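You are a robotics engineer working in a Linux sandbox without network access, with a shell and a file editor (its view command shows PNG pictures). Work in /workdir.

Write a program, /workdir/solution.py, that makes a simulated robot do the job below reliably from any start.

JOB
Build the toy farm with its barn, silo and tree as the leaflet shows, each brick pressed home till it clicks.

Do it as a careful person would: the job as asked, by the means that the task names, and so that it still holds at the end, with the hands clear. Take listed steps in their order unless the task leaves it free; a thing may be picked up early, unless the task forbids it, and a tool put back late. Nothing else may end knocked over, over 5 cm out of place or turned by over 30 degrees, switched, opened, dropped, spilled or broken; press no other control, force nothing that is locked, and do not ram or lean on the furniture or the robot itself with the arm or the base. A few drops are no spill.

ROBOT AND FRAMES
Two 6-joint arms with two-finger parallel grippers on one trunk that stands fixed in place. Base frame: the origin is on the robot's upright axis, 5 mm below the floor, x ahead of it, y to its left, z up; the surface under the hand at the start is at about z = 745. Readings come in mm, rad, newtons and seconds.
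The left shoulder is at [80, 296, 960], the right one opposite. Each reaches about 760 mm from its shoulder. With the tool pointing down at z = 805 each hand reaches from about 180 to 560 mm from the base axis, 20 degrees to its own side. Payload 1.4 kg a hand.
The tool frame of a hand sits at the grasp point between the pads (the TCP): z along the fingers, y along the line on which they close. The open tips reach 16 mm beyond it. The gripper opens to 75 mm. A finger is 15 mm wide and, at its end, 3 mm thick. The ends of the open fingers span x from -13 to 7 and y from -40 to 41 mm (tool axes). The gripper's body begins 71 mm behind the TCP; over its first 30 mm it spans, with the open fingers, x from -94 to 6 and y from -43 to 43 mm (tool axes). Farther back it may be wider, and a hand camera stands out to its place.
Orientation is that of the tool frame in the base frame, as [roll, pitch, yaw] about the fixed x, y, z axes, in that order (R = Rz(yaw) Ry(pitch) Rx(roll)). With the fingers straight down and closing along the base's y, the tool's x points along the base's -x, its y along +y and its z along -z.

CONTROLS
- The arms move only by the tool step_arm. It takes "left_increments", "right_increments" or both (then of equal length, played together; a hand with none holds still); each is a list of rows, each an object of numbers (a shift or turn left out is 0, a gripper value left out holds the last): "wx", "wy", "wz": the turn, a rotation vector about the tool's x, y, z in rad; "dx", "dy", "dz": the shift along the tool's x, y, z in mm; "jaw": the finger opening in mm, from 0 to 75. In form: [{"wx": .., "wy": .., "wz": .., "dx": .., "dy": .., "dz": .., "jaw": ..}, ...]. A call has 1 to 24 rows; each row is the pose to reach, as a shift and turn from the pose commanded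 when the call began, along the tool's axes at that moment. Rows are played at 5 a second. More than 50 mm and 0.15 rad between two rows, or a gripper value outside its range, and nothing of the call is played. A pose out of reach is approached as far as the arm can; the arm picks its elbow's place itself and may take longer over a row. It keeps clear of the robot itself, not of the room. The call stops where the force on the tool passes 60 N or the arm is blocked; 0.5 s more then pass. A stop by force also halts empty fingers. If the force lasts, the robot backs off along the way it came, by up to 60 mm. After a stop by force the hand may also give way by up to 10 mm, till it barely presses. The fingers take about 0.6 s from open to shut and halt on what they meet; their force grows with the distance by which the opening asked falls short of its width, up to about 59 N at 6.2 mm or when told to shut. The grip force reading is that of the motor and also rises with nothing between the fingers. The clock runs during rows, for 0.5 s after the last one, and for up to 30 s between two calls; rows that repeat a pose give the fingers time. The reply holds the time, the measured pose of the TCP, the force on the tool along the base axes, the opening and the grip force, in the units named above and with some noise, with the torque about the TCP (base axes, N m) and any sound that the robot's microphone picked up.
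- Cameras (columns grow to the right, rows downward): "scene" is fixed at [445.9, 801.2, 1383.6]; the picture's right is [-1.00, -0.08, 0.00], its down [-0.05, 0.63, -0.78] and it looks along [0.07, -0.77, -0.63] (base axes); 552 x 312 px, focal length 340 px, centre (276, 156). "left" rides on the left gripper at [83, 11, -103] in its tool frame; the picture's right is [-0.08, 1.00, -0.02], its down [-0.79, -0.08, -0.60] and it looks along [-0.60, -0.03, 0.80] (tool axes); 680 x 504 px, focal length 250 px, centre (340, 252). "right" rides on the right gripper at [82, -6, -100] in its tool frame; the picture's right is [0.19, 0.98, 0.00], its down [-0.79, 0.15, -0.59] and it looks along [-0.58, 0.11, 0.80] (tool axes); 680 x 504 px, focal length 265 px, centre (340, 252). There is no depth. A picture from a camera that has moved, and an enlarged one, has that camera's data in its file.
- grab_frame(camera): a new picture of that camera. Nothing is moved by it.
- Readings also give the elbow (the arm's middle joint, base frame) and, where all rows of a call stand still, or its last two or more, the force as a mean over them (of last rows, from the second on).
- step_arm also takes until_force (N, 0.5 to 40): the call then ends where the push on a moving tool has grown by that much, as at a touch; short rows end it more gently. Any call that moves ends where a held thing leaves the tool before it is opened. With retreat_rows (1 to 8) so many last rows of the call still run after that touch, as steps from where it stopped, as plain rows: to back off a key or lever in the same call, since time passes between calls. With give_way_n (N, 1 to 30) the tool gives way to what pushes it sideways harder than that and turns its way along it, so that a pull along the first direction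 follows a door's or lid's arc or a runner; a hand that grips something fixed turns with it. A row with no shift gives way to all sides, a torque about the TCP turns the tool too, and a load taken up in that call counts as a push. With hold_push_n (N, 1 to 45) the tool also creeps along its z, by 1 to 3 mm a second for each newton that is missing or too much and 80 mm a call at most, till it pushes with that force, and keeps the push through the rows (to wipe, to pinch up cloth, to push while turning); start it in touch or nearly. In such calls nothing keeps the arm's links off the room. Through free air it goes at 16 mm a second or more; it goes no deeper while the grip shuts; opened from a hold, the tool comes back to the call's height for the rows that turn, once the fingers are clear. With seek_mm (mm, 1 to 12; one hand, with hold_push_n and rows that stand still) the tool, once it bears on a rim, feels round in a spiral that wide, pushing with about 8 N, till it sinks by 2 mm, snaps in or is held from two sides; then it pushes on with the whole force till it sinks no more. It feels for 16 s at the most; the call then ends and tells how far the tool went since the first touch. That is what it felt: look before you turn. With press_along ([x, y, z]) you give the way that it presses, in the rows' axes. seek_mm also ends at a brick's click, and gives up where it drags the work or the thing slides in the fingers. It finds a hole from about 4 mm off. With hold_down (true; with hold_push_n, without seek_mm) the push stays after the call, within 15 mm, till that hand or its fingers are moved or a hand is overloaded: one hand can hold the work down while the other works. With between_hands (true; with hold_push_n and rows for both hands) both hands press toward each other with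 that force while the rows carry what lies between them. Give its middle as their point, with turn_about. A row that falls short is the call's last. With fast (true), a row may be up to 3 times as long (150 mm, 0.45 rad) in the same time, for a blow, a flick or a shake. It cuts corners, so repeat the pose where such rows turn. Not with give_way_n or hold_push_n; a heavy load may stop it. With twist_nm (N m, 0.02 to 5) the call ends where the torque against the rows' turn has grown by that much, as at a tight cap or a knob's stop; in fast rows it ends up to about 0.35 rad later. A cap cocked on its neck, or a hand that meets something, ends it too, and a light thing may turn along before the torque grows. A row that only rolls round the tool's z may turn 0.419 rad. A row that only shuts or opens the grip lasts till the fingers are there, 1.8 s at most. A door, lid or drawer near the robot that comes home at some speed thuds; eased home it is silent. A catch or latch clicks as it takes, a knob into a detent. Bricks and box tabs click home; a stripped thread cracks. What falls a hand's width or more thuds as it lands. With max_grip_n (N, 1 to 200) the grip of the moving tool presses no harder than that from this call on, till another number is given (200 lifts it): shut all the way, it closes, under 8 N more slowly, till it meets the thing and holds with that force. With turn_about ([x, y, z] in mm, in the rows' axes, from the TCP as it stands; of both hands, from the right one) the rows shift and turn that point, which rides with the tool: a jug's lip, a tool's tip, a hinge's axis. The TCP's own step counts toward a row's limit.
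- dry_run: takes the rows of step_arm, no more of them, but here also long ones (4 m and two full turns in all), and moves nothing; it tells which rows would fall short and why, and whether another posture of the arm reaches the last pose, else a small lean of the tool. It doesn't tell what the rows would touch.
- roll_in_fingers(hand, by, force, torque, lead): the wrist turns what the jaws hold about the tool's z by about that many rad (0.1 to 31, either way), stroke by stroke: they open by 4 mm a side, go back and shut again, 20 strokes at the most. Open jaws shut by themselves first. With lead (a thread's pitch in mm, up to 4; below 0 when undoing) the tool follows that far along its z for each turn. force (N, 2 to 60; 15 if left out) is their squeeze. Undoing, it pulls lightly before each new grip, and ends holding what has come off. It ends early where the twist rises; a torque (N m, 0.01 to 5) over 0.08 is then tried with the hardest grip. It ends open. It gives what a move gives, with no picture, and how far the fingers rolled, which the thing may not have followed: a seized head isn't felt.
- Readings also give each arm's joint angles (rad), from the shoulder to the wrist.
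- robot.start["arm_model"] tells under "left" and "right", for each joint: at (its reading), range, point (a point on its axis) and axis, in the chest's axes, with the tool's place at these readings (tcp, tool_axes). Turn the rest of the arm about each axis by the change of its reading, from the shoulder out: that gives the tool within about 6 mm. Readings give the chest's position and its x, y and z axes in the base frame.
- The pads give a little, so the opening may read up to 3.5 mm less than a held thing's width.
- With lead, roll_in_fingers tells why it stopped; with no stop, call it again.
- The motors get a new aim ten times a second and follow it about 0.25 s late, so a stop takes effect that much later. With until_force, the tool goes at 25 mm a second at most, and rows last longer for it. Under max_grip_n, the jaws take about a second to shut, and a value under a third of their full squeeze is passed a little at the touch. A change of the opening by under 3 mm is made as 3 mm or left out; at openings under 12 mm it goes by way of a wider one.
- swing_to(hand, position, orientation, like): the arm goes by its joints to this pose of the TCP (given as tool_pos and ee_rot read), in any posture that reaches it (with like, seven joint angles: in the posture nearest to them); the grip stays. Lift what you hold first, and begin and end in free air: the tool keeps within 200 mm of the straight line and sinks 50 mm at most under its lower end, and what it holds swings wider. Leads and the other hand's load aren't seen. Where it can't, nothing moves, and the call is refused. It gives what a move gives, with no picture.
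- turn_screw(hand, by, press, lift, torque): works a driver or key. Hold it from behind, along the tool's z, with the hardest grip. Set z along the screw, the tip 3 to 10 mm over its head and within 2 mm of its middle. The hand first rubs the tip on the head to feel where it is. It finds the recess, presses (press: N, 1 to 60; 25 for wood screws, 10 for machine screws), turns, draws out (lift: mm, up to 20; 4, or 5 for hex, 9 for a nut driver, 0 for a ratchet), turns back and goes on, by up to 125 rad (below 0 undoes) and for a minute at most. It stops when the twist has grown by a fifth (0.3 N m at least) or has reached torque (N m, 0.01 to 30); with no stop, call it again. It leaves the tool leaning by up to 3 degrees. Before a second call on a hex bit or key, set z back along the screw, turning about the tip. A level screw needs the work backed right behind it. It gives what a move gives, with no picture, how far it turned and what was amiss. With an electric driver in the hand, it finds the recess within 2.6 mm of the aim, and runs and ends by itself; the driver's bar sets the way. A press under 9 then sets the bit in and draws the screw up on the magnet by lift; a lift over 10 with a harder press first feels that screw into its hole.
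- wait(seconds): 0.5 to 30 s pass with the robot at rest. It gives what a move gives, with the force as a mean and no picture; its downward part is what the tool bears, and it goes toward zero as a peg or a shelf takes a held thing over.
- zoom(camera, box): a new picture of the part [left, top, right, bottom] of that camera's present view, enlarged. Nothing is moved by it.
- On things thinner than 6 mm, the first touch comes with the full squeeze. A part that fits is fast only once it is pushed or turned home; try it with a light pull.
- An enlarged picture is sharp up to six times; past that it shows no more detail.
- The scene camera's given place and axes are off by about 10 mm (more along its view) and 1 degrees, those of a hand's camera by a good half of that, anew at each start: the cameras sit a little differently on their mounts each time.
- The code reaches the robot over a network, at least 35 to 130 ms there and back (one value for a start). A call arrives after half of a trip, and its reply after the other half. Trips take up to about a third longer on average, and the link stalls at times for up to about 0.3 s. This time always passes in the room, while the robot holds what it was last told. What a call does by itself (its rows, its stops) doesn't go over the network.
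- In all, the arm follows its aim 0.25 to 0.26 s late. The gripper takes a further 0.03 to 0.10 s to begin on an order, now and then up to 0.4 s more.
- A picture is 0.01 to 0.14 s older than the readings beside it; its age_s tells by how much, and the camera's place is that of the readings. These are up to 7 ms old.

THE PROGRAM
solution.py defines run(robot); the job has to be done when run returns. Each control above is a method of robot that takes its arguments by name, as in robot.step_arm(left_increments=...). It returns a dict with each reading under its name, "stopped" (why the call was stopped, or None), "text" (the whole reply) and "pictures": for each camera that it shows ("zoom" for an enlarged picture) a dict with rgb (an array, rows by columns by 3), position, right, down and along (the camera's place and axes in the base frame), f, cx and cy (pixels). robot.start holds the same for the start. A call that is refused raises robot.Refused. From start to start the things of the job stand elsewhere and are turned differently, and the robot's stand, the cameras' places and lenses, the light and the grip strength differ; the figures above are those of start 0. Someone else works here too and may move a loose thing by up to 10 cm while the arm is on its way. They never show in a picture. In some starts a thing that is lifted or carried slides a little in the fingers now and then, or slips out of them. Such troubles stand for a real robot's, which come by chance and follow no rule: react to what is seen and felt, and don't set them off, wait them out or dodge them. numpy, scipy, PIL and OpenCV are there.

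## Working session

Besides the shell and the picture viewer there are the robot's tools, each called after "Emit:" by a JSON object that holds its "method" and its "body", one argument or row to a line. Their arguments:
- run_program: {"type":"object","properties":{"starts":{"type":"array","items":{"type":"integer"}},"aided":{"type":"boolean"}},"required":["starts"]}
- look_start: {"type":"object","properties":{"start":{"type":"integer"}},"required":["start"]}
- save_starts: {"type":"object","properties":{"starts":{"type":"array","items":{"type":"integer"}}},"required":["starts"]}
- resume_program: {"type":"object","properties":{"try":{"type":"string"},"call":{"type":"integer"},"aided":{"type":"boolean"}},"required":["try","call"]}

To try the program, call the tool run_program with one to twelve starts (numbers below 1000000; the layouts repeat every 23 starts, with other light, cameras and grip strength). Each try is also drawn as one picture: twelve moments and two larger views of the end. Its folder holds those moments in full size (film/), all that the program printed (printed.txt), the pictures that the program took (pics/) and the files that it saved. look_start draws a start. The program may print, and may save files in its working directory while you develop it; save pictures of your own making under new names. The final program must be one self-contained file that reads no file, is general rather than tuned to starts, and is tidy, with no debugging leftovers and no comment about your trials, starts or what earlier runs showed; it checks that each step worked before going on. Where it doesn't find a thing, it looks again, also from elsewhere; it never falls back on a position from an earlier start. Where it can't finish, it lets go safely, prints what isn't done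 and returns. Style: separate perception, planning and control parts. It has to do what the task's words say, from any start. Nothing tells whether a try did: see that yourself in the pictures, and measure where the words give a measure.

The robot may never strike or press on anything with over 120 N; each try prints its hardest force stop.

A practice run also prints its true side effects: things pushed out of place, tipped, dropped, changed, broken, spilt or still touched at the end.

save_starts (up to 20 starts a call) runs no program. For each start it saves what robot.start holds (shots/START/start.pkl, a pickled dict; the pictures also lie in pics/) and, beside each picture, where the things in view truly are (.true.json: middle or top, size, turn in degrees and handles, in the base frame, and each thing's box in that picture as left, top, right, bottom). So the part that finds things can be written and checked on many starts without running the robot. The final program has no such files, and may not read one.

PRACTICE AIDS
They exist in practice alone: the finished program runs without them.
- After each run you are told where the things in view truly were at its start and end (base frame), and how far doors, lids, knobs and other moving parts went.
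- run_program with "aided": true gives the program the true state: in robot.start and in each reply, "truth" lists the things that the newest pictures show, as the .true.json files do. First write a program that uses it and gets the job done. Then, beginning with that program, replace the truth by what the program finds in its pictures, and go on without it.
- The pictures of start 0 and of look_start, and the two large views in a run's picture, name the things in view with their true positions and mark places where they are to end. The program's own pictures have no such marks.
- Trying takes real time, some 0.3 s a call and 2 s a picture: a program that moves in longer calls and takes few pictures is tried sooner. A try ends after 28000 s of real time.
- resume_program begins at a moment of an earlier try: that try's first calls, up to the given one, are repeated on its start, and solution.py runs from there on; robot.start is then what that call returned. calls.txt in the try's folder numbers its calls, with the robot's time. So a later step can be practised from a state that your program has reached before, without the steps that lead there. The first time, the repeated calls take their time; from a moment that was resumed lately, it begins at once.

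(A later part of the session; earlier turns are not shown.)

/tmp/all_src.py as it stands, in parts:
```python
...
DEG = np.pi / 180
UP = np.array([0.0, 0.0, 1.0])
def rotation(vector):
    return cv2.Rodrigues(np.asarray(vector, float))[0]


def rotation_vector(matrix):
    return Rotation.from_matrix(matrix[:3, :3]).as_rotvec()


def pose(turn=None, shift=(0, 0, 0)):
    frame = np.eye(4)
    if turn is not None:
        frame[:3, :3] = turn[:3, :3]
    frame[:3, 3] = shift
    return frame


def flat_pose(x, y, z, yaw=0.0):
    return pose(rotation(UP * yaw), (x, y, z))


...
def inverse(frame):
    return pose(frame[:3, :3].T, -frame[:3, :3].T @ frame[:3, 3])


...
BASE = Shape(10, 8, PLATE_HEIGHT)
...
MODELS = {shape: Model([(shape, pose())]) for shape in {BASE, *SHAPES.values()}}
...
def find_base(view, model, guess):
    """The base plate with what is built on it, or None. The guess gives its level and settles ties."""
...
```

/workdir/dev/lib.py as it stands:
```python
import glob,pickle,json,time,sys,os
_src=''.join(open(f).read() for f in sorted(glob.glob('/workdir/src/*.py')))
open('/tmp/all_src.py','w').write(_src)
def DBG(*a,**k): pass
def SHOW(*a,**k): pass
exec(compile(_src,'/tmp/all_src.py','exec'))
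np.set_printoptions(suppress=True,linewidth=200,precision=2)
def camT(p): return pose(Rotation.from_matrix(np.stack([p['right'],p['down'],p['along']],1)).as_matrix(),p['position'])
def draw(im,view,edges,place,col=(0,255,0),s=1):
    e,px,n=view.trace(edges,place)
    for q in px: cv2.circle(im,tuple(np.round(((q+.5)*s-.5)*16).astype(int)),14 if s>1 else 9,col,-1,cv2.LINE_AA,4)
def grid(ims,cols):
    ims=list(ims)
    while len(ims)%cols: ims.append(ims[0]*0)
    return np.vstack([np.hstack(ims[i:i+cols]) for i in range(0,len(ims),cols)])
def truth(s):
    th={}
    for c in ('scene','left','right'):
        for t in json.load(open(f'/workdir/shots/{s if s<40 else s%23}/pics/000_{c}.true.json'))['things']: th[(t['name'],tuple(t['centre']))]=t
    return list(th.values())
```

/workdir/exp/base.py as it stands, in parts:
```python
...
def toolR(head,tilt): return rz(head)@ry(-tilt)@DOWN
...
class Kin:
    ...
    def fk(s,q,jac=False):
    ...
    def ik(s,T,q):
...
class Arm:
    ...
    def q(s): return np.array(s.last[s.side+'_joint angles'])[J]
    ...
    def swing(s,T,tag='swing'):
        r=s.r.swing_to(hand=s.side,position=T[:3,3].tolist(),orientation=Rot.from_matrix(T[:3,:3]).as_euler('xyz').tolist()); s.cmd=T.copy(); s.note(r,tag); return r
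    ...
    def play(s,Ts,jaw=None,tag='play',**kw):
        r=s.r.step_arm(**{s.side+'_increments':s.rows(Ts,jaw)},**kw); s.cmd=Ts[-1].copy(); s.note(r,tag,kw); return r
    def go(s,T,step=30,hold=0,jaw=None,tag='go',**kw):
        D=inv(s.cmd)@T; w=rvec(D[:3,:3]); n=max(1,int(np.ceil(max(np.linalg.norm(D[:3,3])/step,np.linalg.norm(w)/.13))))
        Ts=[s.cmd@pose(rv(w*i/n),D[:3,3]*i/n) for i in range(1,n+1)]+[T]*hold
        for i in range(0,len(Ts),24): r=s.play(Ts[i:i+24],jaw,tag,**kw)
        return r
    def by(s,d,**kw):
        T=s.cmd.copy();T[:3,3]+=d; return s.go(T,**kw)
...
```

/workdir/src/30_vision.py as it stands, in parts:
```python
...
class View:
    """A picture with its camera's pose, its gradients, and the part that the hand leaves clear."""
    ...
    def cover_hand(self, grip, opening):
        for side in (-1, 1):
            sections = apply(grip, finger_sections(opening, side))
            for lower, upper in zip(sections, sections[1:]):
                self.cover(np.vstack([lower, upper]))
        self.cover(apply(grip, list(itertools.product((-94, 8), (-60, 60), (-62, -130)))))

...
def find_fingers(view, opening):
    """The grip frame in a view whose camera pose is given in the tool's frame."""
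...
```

```bash
cd /workdir && cat > dev/t4.py <<'E'
from lib import *
for s in (0,1,3,17,20,22,25,35):
    L=pickle.load(open(f'/workdir/runs/007_start{s}/log.pkl','rb'))
    b=truth(s)[0]; W=flat_pose(*b['centre'][:2],np.mean([b['foot_top_z'][0],b['foot_top_z'][1]-10.6,b['centre'][2]-5.3]),b['yaw']*DEG)
    e=[e for e in L if e['tag']=='leaflet'][0]; mount=inverse(e['T'])@camT(e['pic'])
    G=find_fingers(View(e['pic'],mount),75).place; G=pose(None,G[:3,3]); m2=pose(None,UP*16)@inverse(G)@mount
    for e in L:
        if e['tag']!='plate':continue
        v=View(e['pic'],e['T']@m2); v.cover_hand(e['T']@pose(None,UP*16),75)
        f=find_base(v,MODELS[BASE],W)
        Tt=W@inverse(f.place)@e['T']; h=e['q'][0]*(1 if e['side']=='right' else -1); Rh=rotation(UP*h).T
        print(s,e['side'][0],Rh@(Tt[:3,3]-e['T'][:3,3]),Rh@rotation_vector(Tt@inverse(e['T']))/DEG,e['q'])
E
python3 dev/t4.py
```

```text
0 r [1.75 6.64 2.22] [-0.7  -2.69 -1.4 ] [0.6  0.78 1.19 0.9  1.58 0.01]
0 r [1.83 7.95 0.49] [-0.92 -3.04 -1.16] [0.53 0.83 1.14 1.09 1.62 0.71]
0 r [ 2.25  5.06 -0.13] [-1.17 -2.57 -1.52] [ 0.67  0.85  1.14  1.09  1.52 -0.71]
0 r [0.03 8.86 5.32] [-0.39 -2.73 -1.15] [ 0.6   0.28  1.8   0.55  1.56 -0.01]
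1 r [-1.72 -1.29  0.09] [ 0.1  -0.18  0.24] [0.41 0.84 1.07 0.95 1.58 0.01]
1 r [-0.66  0.64  0.89] [ 0.22 -0.33  0.47] [0.34 0.92 0.98 1.16 1.62 0.72]
1 r [-1.5  -2.76 -0.74] [ 0.16 -0.2  -0.03] [ 0.47  0.95  0.97  1.17  1.52 -0.71]
1 r [-2.86  0.96  0.31] [ 0.11 -0.28  0.75] [ 0.41  0.34  1.71  0.58  1.56 -0.01]
3 r [-1.08 -1.04  0.8 ] [ 0.14 -0.78 -0.5 ] [0.5  0.9  0.99 0.98 1.58 0.01]
3 r [-0.3   1.91  0.74] [ 0.31 -0.94 -0.17] [0.43 0.97 0.9  1.2  1.62 0.72]
3 r [-0.53 -1.64 -0.02] [ 0.6  -0.83 -0.66] [ 0.56  0.99  0.9   1.2   1.52 -0.72]
3 r [-1.92  1.9   1.61] [ 0.52 -0.88  0.32] [ 0.5   0.38  1.68  0.57  1.56 -0.01]
17 l [ 3.87 -3.41  3.6 ] [ 0.99 -4.36 -2.8 ] [0.38 0.89 1.   0.98 1.57 0.01]
17 l [ 7.93 -4.02  0.28] [ 0.71 -5.05 -2.81] [ 0.45  0.97  0.89  1.2   1.52 -0.72]
17 l [ 4.27 -4.89 -1.23] [-0.03 -4.37 -3.2 ] [0.32 1.01 0.88 1.21 1.62 0.72]
17 l [-2.   -6.38 11.95] [ 1.9  -4.94 -2.4 ] [0.39 0.38 1.67 0.58 1.58 0.01]
20 l [-0.6  -0.53  2.79] [-0.48 -0.91  2.68] [0.36 0.63 1.44 0.79 1.58 0.01]
20 l [-1.71 -0.39  2.01] [ 0.23 -1.16  2.81] [ 0.44  0.69  1.41  0.97  1.52 -0.71]
20 l [ 1.03 -2.87  1.95] [-0.35 -1.    2.39] [0.28 0.71 1.39 0.98 1.62 0.71]
20 l [-1.91 -1.22  4.03] [-0.91 -1.01  2.51] [0.35 0.15 1.96 0.52 1.58 0.  ]
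22 l [-0.45 -1.24  3.01] [ 1.48 -2.38 -2.35] [0.37 0.9  0.96 1.   1.57 0.01]
22 l [ 1.83 -1.65  1.67] [ 1.24 -2.21 -2.51] [ 0.44  0.97  0.88  1.22  1.51 -0.72]
22 l [-1.55 -4.29  0.72] [ 1.15 -2.44 -2.88] [0.3  0.99 0.88 1.21 1.63 0.72]
22 l [-2.04 -1.11  5.35] [ 2.03 -2.38 -1.97] [0.36 0.37 1.67 0.59 1.58 0.01]
25 r [-2.29 -3.76  0.21] [-0.79  1.06 -1.94] [0.6  0.62 1.52 0.74 1.57 0.01]
25 r [ 0.05 -1.77  0.25] [-1.18  0.68 -1.58] [0.53 0.67 1.48 0.91 1.63 0.71]
25 r [-3.12 -6.15  1.17] [-1.23  1.46 -1.94] [ 0.68  0.69  1.47  0.92  1.52 -0.7 ]
25 r [-2.33 -2.35 -1.83] [-0.08  1.28 -1.77] [ 0.61  0.15  2.01  0.47  1.56 -0.01]
35 r [2.13 7.38 3.24] [-1.42 -3.42  0.34] [0.73 0.73 1.3  0.84 1.58 0.01]
35 r [2.13 8.51 1.33] [-1.58 -3.31  0.7 ] [0.66 0.8  1.24 1.03 1.62 0.71]
35 r [3.22 7.32 0.85] [-1.42 -3.69  0.39] [ 0.81  0.82  1.23  1.03  1.52 -0.72]
35 r [-0.08  9.09  6.72] [-1.3  -3.68  0.55] [ 0.74  0.26  1.86  0.51  1.56 -0.01]
```

```bash
cd /workdir
cat > exp/e4.py <<'E'
def main(robot):
    import builtins
    global print
    P=builtins.print
    print=lambda *a,**k:None
    L=Arm(robot,'left');k=L.k
    b=robot.start['truth']; zt=b[0]['foot_top_z'][0]
    T=pose(toolR(0,np.radians(12)),[470,380,zt+90])
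    L.go(T,jaw=30,hold=1); qc,_=k.ik(T,L.q())
    def off(): return (k.ik(L.T(),L.q())[0]-qc)*1000
    def seq(ds): L.play([k.fk(qc+d) for d in ds]); return off()
    A=np.ones(6)*.04
    up=lambda s: seq([s*A,s*A,s*A*.6,s*A*.3,A*0,A*0])
    a,c=up(1),up(-1); d=(a-c)/2000; mid=(a+c)/2
    P('fric',d*1000,'bias',mid)
    for name,amps,rep in (('1row',np.linspace(2,.5,10),1),('2row',np.linspace(1.6,.7,6),2),('1row3',np.linspace(3,.5,12),1),('2row4',np.linspace(1.3,.9,4),2)):
        ds=[d*x*(-1)**i for i,x in enumerate(amps) for _ in range(rep)]+[d*0]
        o=[]
        for s in(1,-1):
            up(s); o.append(seq(ds)-mid); o.append(L.T()[:3,3])
        P(name,o[0],o[2],'dpos',o[1]-o[3])
    t=L.last['clock'];L.by([0,0,10]);L.swing(T); P('swing',off()-mid,L.last['clock']-t); a,c=up(1),up(-1); P('bias after',(a+c)/2)
    np.set_printoptions(precision=1)
    for dz in (-70,-10,-10,-10,-10,(0,8,0),(0,-16,0),(8,8,0),(-16,0,0),(8,0,0)):
        r=L.by([0,0,dz] if np.isscalar(dz) else dz,step=10,hold=3); qc,_=k.ik(L.cmd,L.q()); Jm=k.fk(L.q(),True)[1]
        tau=Jm.T@np.r_[np.array(r['left_mean force'])/1000,r['left_ft_torque']]
        P(dz,L.T()[:3,3]-[470,380,zt],r['left_mean force'],'dq',off()-mid,'tau',tau.round(2).tolist())
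    L.by([0,0,100])
E
cat exp/base.py exp/e4.py > solution.py
```

```text
(no output)
```

Emit:
{"method": "run_program", "body": {
  "starts": [18,41],
  "aided": true
}}

```text
start 18: the program crashed; ended at 27 s after 13 calls; force stops 0; side effects: none; picture: runs/008_start18/film.png
truly, at the start (base frame, mm): beige base plate middle [412.0, 127.0, 738.0], turned 17.0 degrees; red two-by-three brick middle [242.0, 414.0, 744.0], turned -64.0 degrees; red two-by-three brick middle [506.0, -79.0, 744.0], turned 108.0 degrees; yellow two-by-two brick middle [565.0, -35.0, 744.0], turned 11.0 degrees; red two-by-three brick middle [452.0, -210.0, 744.0], turned -90.0 degrees; red two-by-three brick middle [327.0, 508.0, 744.0], turned 89.0 degrees; white three-by-six building plate middle [329.0, 326.0, 738.0], turned 24.0 degrees; red two-by-three brick middle [603.0, 171.0, 744.0], turned -136.0 degrees; grey two-by-three sloped brick middle [462.0, -139.0, 744.0], turned 106.0 degrees; grey two-by-three sloped brick middle [351.0, -84.0, 744.0], turned 37.0 degrees; grey two-by-three sloped brick middle [375.0, -166.0, 744.0], turned 158.0 degrees; grey two-by-three sloped brick middle [412.0, 548.0, 744.0], turned 17.0 degrees; white two-by-three building tile middle [447.0, 275.0, 736.0], turned -90.0 degrees; blue round brick middle [640.0, -7.0, 744.0], turned 23.0 degrees; white round brick middle [389.0, 267.0, 744.0], turned 170.0 degrees; blue round brick middle [479.0, 475.0, 744.0], turned 74.0 degrees
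truly, at the end (base frame, mm): beige base plate middle [412.0, 127.0, 738.0], turned 17.0 degrees; red two-by-three brick middle [242.0, 414.0, 744.0], turned -64.0 degrees; red two-by-three brick middle [506.0, -79.0, 744.0], turned 108.0 degrees; yellow two-by-two brick middle [565.0, -35.0, 744.0], turned 11.0 degrees; red two-by-three brick middle [452.0, -210.0, 744.0], turned -90.0 degrees; red two-by-three brick middle [327.0, 508.0, 744.0], turned 89.0 degrees; white three-by-six building plate middle [329.0, 326.0, 738.0], turned 24.0 degrees; red two-by-three brick middle [603.0, 171.0, 744.0], turned -136.0 degrees; grey two-by-three sloped brick middle [462.0, -139.0, 744.0], turned 106.0 degrees; grey two-by-three sloped brick middle [351.0, -84.0, 744.0], turned 37.0 degrees; grey two-by-three sloped brick middle [375.0, -166.0, 744.0], turned 158.0 degrees; grey two-by-three sloped brick middle [412.0, 548.0, 744.0], turned 17.0 degrees; white two-by-three building tile middle [447.0, 275.0, 736.0], turned -90.0 degrees; blue round brick middle [640.0, -7.0, 744.0], turned 23.0 degrees; white round brick middle [389.0, 267.0, 744.0], turned 170.0 degrees; blue round brick middle [479.0, 475.0, 744.0], turned 74.0 degrees
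fric [ 5.2  17.45  5.15 10.03  5.3  12.23] bias [ 0.33  0.49  3.62 -3.07  2.08  1.45]
1row [ 0.58 -0.25 -2.74  2.4  -2.15 -4.1 ] [-3.51 -1.05  2.83  2.69 -1.98 -3.22] dpos [ 2.2 -1.3  1. ]
2row [ 2.89  1.41  1.72  1.04 -0.35 -0.06] [-0.03  3.29  0.32 -1.56  0.06 -1.86] dpos [-0.6 -1.5  0.4]
Traceback (most recent call last):
  File "solution.py", line 78, in run
    try: main(robot)
         ~~~~^^^^^^^
  File "solution.py", line 99, in main
    up(s); o.append(seq(ds)-mid); o.append(L.T()[:3,3])
                    ~~~^^^^
  File "solution.py", line 90, in seq
    def seq(ds): L.play([k.fk(qc+d) for d in ds]); return off()
                 ~~~~~~^^^^^^^^^^^^^^^^^^^^^^^^^^
  File "solution.py", line 59, in play
    r=s.r.step_arm(**{s.side+'_increments':s.rows(Ts,jaw)},**kw); s.cmd=Ts[-1].copy(); s.note(r,tag,kw); return r
Refused: row 2 steps farther than a row can; nothing moved

start 41: the program crashed; ended at 27 s after 13 calls; force stops 0; side effects: none; picture: runs/008_start41/film.png
truly, at the start (base frame, mm): beige base plate middle [412.0, 128.0, 738.0], turned 17.0 degrees; red two-by-three brick middle [242.0, 414.0, 744.0], turned -64.0 degrees; red two-by-three brick middle [506.0, -79.0, 744.0], turned 108.0 degrees; yellow two-by-two brick middle [565.0, -35.0, 744.0], turned 11.0 degrees; red two-by-three brick middle [452.0, -210.0, 744.0], turned -90.0 degrees; red two-by-three brick middle [326.0, 508.0, 744.0], turned 89.0 degrees; white three-by-six building plate middle [329.0, 327.0, 738.0], turned 24.0 degrees; red two-by-three brick middle [603.0, 171.0, 744.0], turned -136.0 degrees; grey two-by-three sloped brick middle [462.0, -138.0, 744.0], turned 106.0 degrees; grey two-by-three sloped brick middle [351.0, -84.0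, 744.0], turned 37.0 degrees; grey two-by-three sloped brick middle [375.0, -166.0, 744.0], turned 158.0 degrees; grey two-by-three sloped brick middle [412.0, 548.0, 744.0], turned 17.0 degrees; white two-by-three building tile middle [447.0, 276.0, 736.0], turned -90.0 degrees; blue round brick middle [640.0, -7.0, 744.0], turned 23.0 degrees; white round brick middle [389.0, 267.0, 744.0], turned 170.0 degrees; blue round brick middle [479.0, 475.0, 744.0], turned 74.0 degrees
truly, at the end (base frame, mm): beige base plate middle [412.0, 128.0, 738.0], turned 17.0 degrees; red two-by-three brick middle [242.0, 414.0, 744.0], turned -64.0 degrees; red two-by-three brick middle [506.0, -79.0, 744.0], turned 108.0 degrees; yellow two-by-two brick middle [565.0, -35.0, 744.0], turned 11.0 degrees; red two-by-three brick middle [452.0, -210.0, 744.0], turned -90.0 degrees; red two-by-three brick middle [326.0, 508.0, 744.0], turned 89.0 degrees; white three-by-six building plate middle [329.0, 327.0, 738.0], turned 24.0 degrees; red two-by-three brick middle [603.0, 171.0, 744.0], turned -136.0 degrees; grey two-by-three sloped brick middle [462.0, -138.0, 744.0], turned 106.0 degrees; grey two-by-three sloped brick middle [351.0, -84.0, 744.0], turned 37.0 degrees; grey two-by-three sloped brick middle [375.0, -166.0, 744.0], turned 158.0 degrees; grey two-by-three sloped brick middle [412.0, 548.0, 744.0], turned 17.0 degrees; white two-by-three building tile middle [447.0, 276.0, 736.0], turned -90.0 degrees; blue round brick middle [640.0, -7.0, 744.0], turned 23.0 degrees; white round brick middle [389.0, 267.0, 744.0], turned 170.0 degrees; blue round brick middle [479.0, 475.0, 744.0], turned 74.0 degrees
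fric [ 6.48 17.6   8.33  5.22  7.85  8.07] bias [ 0.42 -2.35  3.37  2.82  3.64 -2.12]
1row [ 0.15  6.03 -3.68  0.65  0.26 -3.06] [-2.75  6.73  4.65 -6.88 -2.28 -2.04] dpos [ 1.3 -0.5  2.2]
2row [ 1.31  1.18  4.16 -5.55 -4.35  3.09] [-1.33  7.9  -7.08 -6.77 -0.91 -0.24] dpos [-2.9 -2.4  0. ]
Traceback (most recent call last):
  File "solution.py", line 78, in run
    try: main(robot)
         ~~~~^^^^^^^
  File "solution.py", line 99, in main
    up(s); o.append(seq(ds)-mid); o.append(L.T()[:3,3])
                    ~~~^^^^
  File "solution.py", line 90, in seq
    def seq(ds): L.play([k.fk(qc+d) for d in ds]); return off()
                 ~~~~~~^^^^^^^^^^^^^^^^^^^^^^^^^^
  File "solution.py", line 59, in play
    r=s.r.step_arm(**{s.side+'_increments':s.rows(Ts,jaw)},**kw); s.cmd=Ts[-1].copy(); s.note(r,tag,kw); return r
Refused: row 2 steps farther than a row can; nothing moved
```

```bash
cd /workdir; cat runs/008*/printed.txt
```

```text
fric [ 5.2  17.45  5.15 10.03  5.3  12.23] bias [ 0.33  0.49  3.62 -3.07  2.08  1.45]
1row [ 0.58 -0.25 -2.74  2.4  -2.15 -4.1 ] [-3.51 -1.05  2.83  2.69 -1.98 -3.22] dpos [ 2.2 -1.3  1. ]
2row [ 2.89  1.41  1.72  1.04 -0.35 -0.06] [-0.03  3.29  0.32 -1.56  0.06 -1.86] dpos [-0.6 -1.5  0.4]
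Traceback (most recent call last):
  File "solution.py", line 78, in run
    try: main(robot)
         ~~~~^^^^^^^
  File "solution.py", line 99, in main
    up(s); o.append(seq(ds)-mid); o.append(L.T()[:3,3])
                    ~~~^^^^
  File "solution.py", line 90, in seq
    def seq(ds): L.play([k.fk(qc+d) for d in ds]); return off()
                 ~~~~~~^^^^^^^^^^^^^^^^^^^^^^^^^^
  File "solution.py", line 59, in play
    r=s.r.step_arm(**{s.side+'_increments':s.rows(Ts,jaw)},**kw); s.cmd=Ts[-1].copy(); s.note(r,tag,kw); return r
Refused: row 2 steps farther than a row can; nothing moved
fric [ 6.48 17.6   8.33  5.22  7.85  8.07] bias [ 0.42 -2.35  3.37  2.82  3.64 -2.12]
1row [ 0.15  6.03 -3.68  0.65  0.26 -3.06] [-2.75  6.73  4.65 -6.88 -2.28 -2.04] dpos [ 1.3 -0.5  2.2]
2row [ 1.31  1.18  4.16 -5.55 -4.35  3.09] [-1.33  7.9  -7.08 -6.77 -0.91 -0.24] dpos [-2.9 -2.4  0. ]
Traceback (most recent call last):
  File "solution.py", line 78, in run
    try: main(robot)
         ~~~~^^^^^^^
  File "solution.py", line 99, in main
    up(s); o.append(seq(ds)-mid); o.append(L.T()[:3,3])
                    ~~~^^^^
  File "solution.py", line 90, in seq
    def seq(ds): L.play([k.fk(qc+d) for d in ds]); return off()
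                 ~~~~~~^^^^^^^^^^^^^^^^^^^^^^^^^^
  File "solution.py", line 59, in play
    r=s.r.step_arm(**{s.side+'_increments':s.rows(Ts,jaw)},**kw); s.cmd=Ts[-1].copy(); s.note(r,tag,kw); return r
Refused: row 2 steps farther than a row can; nothing moved
```

```bash
cd /workdir && ls && wc -l src/*.py exp/*.py dev/*.py
```

```text
dev
exp
pics
runs
shots
solution.py
src
start0
view
   92 src/10_geometry.py
  164 src/20_pieces.py
  202 src/30_vision.py
  194 src/35_find.py
   79 exp/base.py
   22 exp/e1.py
   31 exp/e2.py
   21 exp/e3.py
   28 exp/e4.py
   10 dev/a1.py
   18 dev/a2.py
   60 dev/grid.py
   34 dev/lay.py
   20 dev/lib.py
    8 dev/m.py
    9 dev/mos.py
    7 dev/sheet.py
   22 dev/t1.py
   27 dev/t2.py
   12 dev/t3.py
   12 dev/t4.py
 1072 total
```

```bash
cd /workdir && cat src/10_geometry.py src/20_pieces.py
```

```text
"""Builds the brick farm (barn, silo and tree) on its base plate.

Parts of this file: geometry, the pieces and the leaflet's design, perception, control,
planning, and the job that ties them together. Lengths are in mm and angles in rad.
"""
import itertools
from dataclasses import dataclass

import cv2
import numpy as np
from scipy.optimize import least_squares
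from scipy.spatial import ConvexHull
from scipy.spatial.transform import Rotation

# ======================================================================================
# Geometry
# ======================================================================================

DEG = np.pi / 180
UP = np.array([0.0, 0.0, 1.0])


def rotation(vector):
    return cv2.Rodrigues(np.asarray(vector, float))[0]


def rotation_vector(matrix):
    return Rotation.from_matrix(matrix[:3, :3]).as_rotvec()


def pose(turn=None, shift=(0, 0, 0)):
    frame = np.eye(4)
    if turn is not None:
        frame[:3, :3] = turn[:3, :3]
    frame[:3, 3] = shift
    return frame


def flat_pose(x, y, z, yaw=0.0):
    return pose(rotation(UP * yaw), (x, y, z))


def twist_pose(twist):
    """The pose for six numbers: a shift, then a rotation vector."""
    return pose(rotation(twist[3:]), twist[:3])


def pose_twist(frame):
    return np.r_[frame[:3, 3], rotation_vector(frame)]


def inverse(frame):
    return pose(frame[:3, :3].T, -frame[:3, :3].T @ frame[:3, 3])


def apply(frame, points):
    return np.asarray(points) @ frame[:3, :3].T + frame[:3, 3]


def shifted(frame, shift):
    return pose(frame, frame[:3, 3] + shift)


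def raised(frame, height):
    return shifted(frame, UP * height)


def yaw_of(frame):
    return np.arctan2(frame[1, 0] - frame[0, 1], frame[0, 0] + frame[1, 1])


def lean_of(frame):
    return np.arccos(np.clip(frame[2, 2], -1, 1))


def wrap(angle, period=2 * np.pi):
    return (angle + period / 2) % period - period / 2


def norm(vectors):
    return np.linalg.norm(vectors, axis=-1)


def unit(vectors):
    return vectors / (norm(vectors)[..., None] + 1e-12)


def direction(angle):
    """Level unit vectors at the given angles from the x axis."""
    return np.stack([np.cos(angle), np.sin(angle), np.zeros_like(angle)], -1)


# ======================================================================================
# The pieces and the leaflet's design
# ======================================================================================

PITCH = 16.0
BRICK_HEIGHT = 19.2
PLATE_HEIGHT = 6.4
SIDE_PLAY = 0.1
SLOPE_LIP = 3.4
STUD_HEIGHT = 4.2
STUD_RADIUS = 4.6
STUD_BORE = 2.9


class Shape:
    """A piece's form. Its frame lies in the middle of the underside, with z up."""

    def __init__(self, columns, rows, height, form="box"):
        self.columns, self.rows, self.height, self.form = columns, rows, height, form
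        self.half = np.array([columns, rows]) * PITCH / 2 - SIDE_PLAY
        self.radius = self.half[0] if form == "round" else norm(self.half)
        self.period = 2 * np.pi if form == "slope" else np.pi / 2 if columns == rows else np.pi
        studded = {"tile": 0, "slope": 1}.get(form, columns)
        self.top = height + STUD_HEIGHT * bool(studded)
        self.studs = np.array([[(i - (columns - 1) / 2) * PITCH, (j - (rows - 1) / 2) * PITCH, self.top]
                               for i in range(studded) for j in range(rows)]).reshape(-1, 3)
        x, y = self.half
        if form == "round":
            rim = direction(np.arange(16) * np.pi / 8) * x
            self.corners, self.lines = np.vstack([rim, rim + UP * height]), []
            return
        profile = [(-x, 0), (x, 0), (x, height), (-x, height)]
        if form == "slope":
            profile[2:3] = [(x, SLOPE_LIP), (0, height)]
        ends = [np.array([[a, side, b] for a, b in profile]) for side in (-y, y)]
        self.corners = np.vstack(ends)
        self.lines = list(zip(*ends)) + [line for end in ends for line in zip(end, np.roll(end, 1, 0))]


BASE = Shape(10, 8, PLATE_HEIGHT)
WALL = Shape(2, 3, BRICK_HEIGHT)
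SQUARE = Shape(2, 2, BRICK_HEIGHT)
BEAM = Shape(4, 2, BRICK_HEIGHT)
LOFT = Shape(6, 3, PLATE_HEIGHT)
SLOPE = Shape(2, 3, BRICK_HEIGHT, "slope")
TILE = Shape(2, 3, PLATE_HEIGHT, "tile")
ROUND = Shape(2, 2, BRICK_HEIGHT, "round")

SHAPES = {
    "red brick": WALL, "yellow brick": SQUARE, "white plate": LOFT, "grey slope": SLOPE,
    "white tile": TILE, "blue round": ROUND, "white round": ROUND, "grey round": ROUND,
    "brown round": ROUND, "green beam": BEAM, "green brick": SQUARE,
}


class Step:
    """One piece of the leaflet: its first column and row of studs, and its level in plate heights."""

    def __init__(self, number, kind, column, row, level, yaw=0.0):
        self.number, self.kind, self.shape = number, kind, SHAPES[kind]
        self.seat = flat_pose((column + (self.shape.columns - BASE.columns) / 2) * PITCH,
                              (row + (self.shape.rows - BASE.rows) / 2) * PITCH,
                              level * PLATE_HEIGHT, yaw)

    def __str__(self):
        return f"{self.kind} of step {self.number}"


# Columns run to the right and rows upward in the leaflet's view from above.
DESIGN = [
    Step(2, "red brick", 0, 4, 1), Step(2, "yellow brick", 2, 5, 1), Step(2, "red brick", 4, 4, 1),
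    Step(3, "red brick", 0, 4, 4), Step(3, "red brick", 4, 4, 4),
    Step(4, "white plate", 0, 4, 7),
    Step(5, "grey slope", 0, 4, 8, np.pi), Step(5, "red brick", 2, 4, 8), Step(5, "grey slope", 4, 4, 8),
    Step(6, "grey slope", 1, 4, 11, np.pi), Step(6, "grey slope", 3, 4, 11),
    Step(7, "white tile", 2, 4, 14),
    Step(8, "blue round", 8, 5, 1), Step(8, "white round", 8, 5, 4),
    Step(9, "blue round", 8, 5, 7), Step(9, "white round", 8, 5, 10), Step(9, "grey round", 8, 5, 13),
    Step(10, "brown round", 7, 0, 1), Step(10, "green beam", 6, 0, 4), Step(10, "green brick", 7, 0, 7),
]


class Model:
    """Upright pieces that are joined: the solids they fill and the edges they show."""

    def __init__(self, parts):
        self.parts = parts
        self.prisms, self.drums, edges = [], [], []
        for shape, seat in parts:
            if shape.form == "round":
                self.drums.append([*seat[:3, 3], shape.radius, shape.height])
                edges += [self._circle(seat[:3, 3] + UP * z, shape.radius, 48, 0) for z in (0, shape.height)]
            else:
                planes = ConvexHull(apply(seat, shape.corners)).equations
                self.prisms.append(np.unique(planes.round(5), axis=0))
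                edges += [self._line(*apply(seat, line)) for line in shape.lines]
        self.studs = np.vstack([apply(seat, shape.studs) for shape, seat in parts])
        self.studs = self.studs[self.distance(self.studs) > 0]
        for stud in self.studs:
            edges += [self._circle(stud, STUD_RADIUS, 16, -1), self._circle(stud, STUD_BORE, 12, 1)]
        self.edges = np.vstack(edges)
        pegs = [[x, y, z - STUD_HEIGHT, STUD_RADIUS, STUD_HEIGHT] for x, y, z in self.studs]
        self.cylinders = np.array(self.drums + pegs).reshape(-1, 5)

    # An edge sample is a point, a tangent and a sign: +1 where a stud's top gets brighter
    # outward, -1 where it gets darker, and 0 on the edges of a body.
    @staticmethod
    def _circle(centre, radius, count, sign):
        angles = (np.arange(count) + 0.5) * 2 * np.pi / count
        return np.c_[centre + radius * direction(angles), direction(angles + np.pi / 2), np.full(count, sign)]

    @staticmethod
    def _line(start, end):
        count = int(np.clip(norm(end - start) / 2, 2, 30))
        points = start + np.outer((np.arange(count) + 0.5) / count, end - start)
        return np.c_[points, np.tile(unit(end - start), (count, 1)), np.zeros(count)]

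    def distance(self, points, studs=0.0):
        """Roughly how far points are from the bodies, made taller by `studs`; below 0 inside."""
        nearest = np.full(len(points), np.inf)
        for planes in self.prisms:
            offsets = planes[:, 3] - studs * (planes[:, 2] > 0.99)
            nearest = np.minimum(nearest, (points @ planes[:, :3].T + offsets).max(1))
        for x, y, z, radius, height in self.drums:
            outside = [norm(points[:, :2] - [x, y]) - radius, z - points[:, 2], points[:, 2] - z - height - studs]
            nearest = np.minimum(nearest, np.max(outside, 0))
        return nearest

    def hides(self, points, eye, studs=True, slack=0.12):
        """Which points cannot be seen from the eye."""
        rays = eye - points
        hidden = np.zeros(len(points), bool)
        for planes in self.prisms:
            rate = rays @ planes[:, :3].T + 1e-9
            cross = -(points @ planes[:, :3].T + planes[:, 3] + slack) / rate
            hidden |= np.where(rate < 0, cross, 0).max(1).clip(0) < np.where(rate > 0, cross, 1).min(1)
        flat = (rays[:, :2] ** 2).sum(1) + 1e-9
        for x, y, z, radius, height in self.cylinders if studs else self.drums:
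            near = np.flatnonzero(~hidden & (points[:, 2] < z + height - slack))
            away, ray = points[near] - [x, y, z], rays[near]
            middle = -(away[:, :2] * ray[:, :2]).sum(1) / flat[near]
            span = middle ** 2 - ((away[:, :2] ** 2).sum(1) - (radius - slack) ** 2) / flat[near]
            half = np.sqrt(span.clip(0))
            low, high = (slack - away[:, 2]) / ray[:, 2], (height - slack - away[:, 2]) / ray[:, 2]
            enter = np.maximum(middle - half, np.minimum(low, high)).clip(0)
            hidden[near] = enter < np.minimum(middle + half, np.maximum(low, high))
        return hidden

    def edges_seen(self, eye):
        edges = [self.edges]
        for x, y, z, radius, height in self.drums:
            away = eye[:2] - [x, y]
            if norm(away) > radius:
                for side in (-1, 1):
                    angle = np.arctan2(away[1], away[0]) + side * np.arccos(radius / norm(away))
                    foot = np.array([x, y, z]) + radius * direction(angle)
                    edges.append(self._line(foot, foot + UP * height))
        edges = np.vstack(edges)
        return edges[~self.hides(edges[:, :3], eye)]


MODELS = {shape: Model([(shape, pose())]) for shape in {BASE, *SHAPES.values()}}
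```

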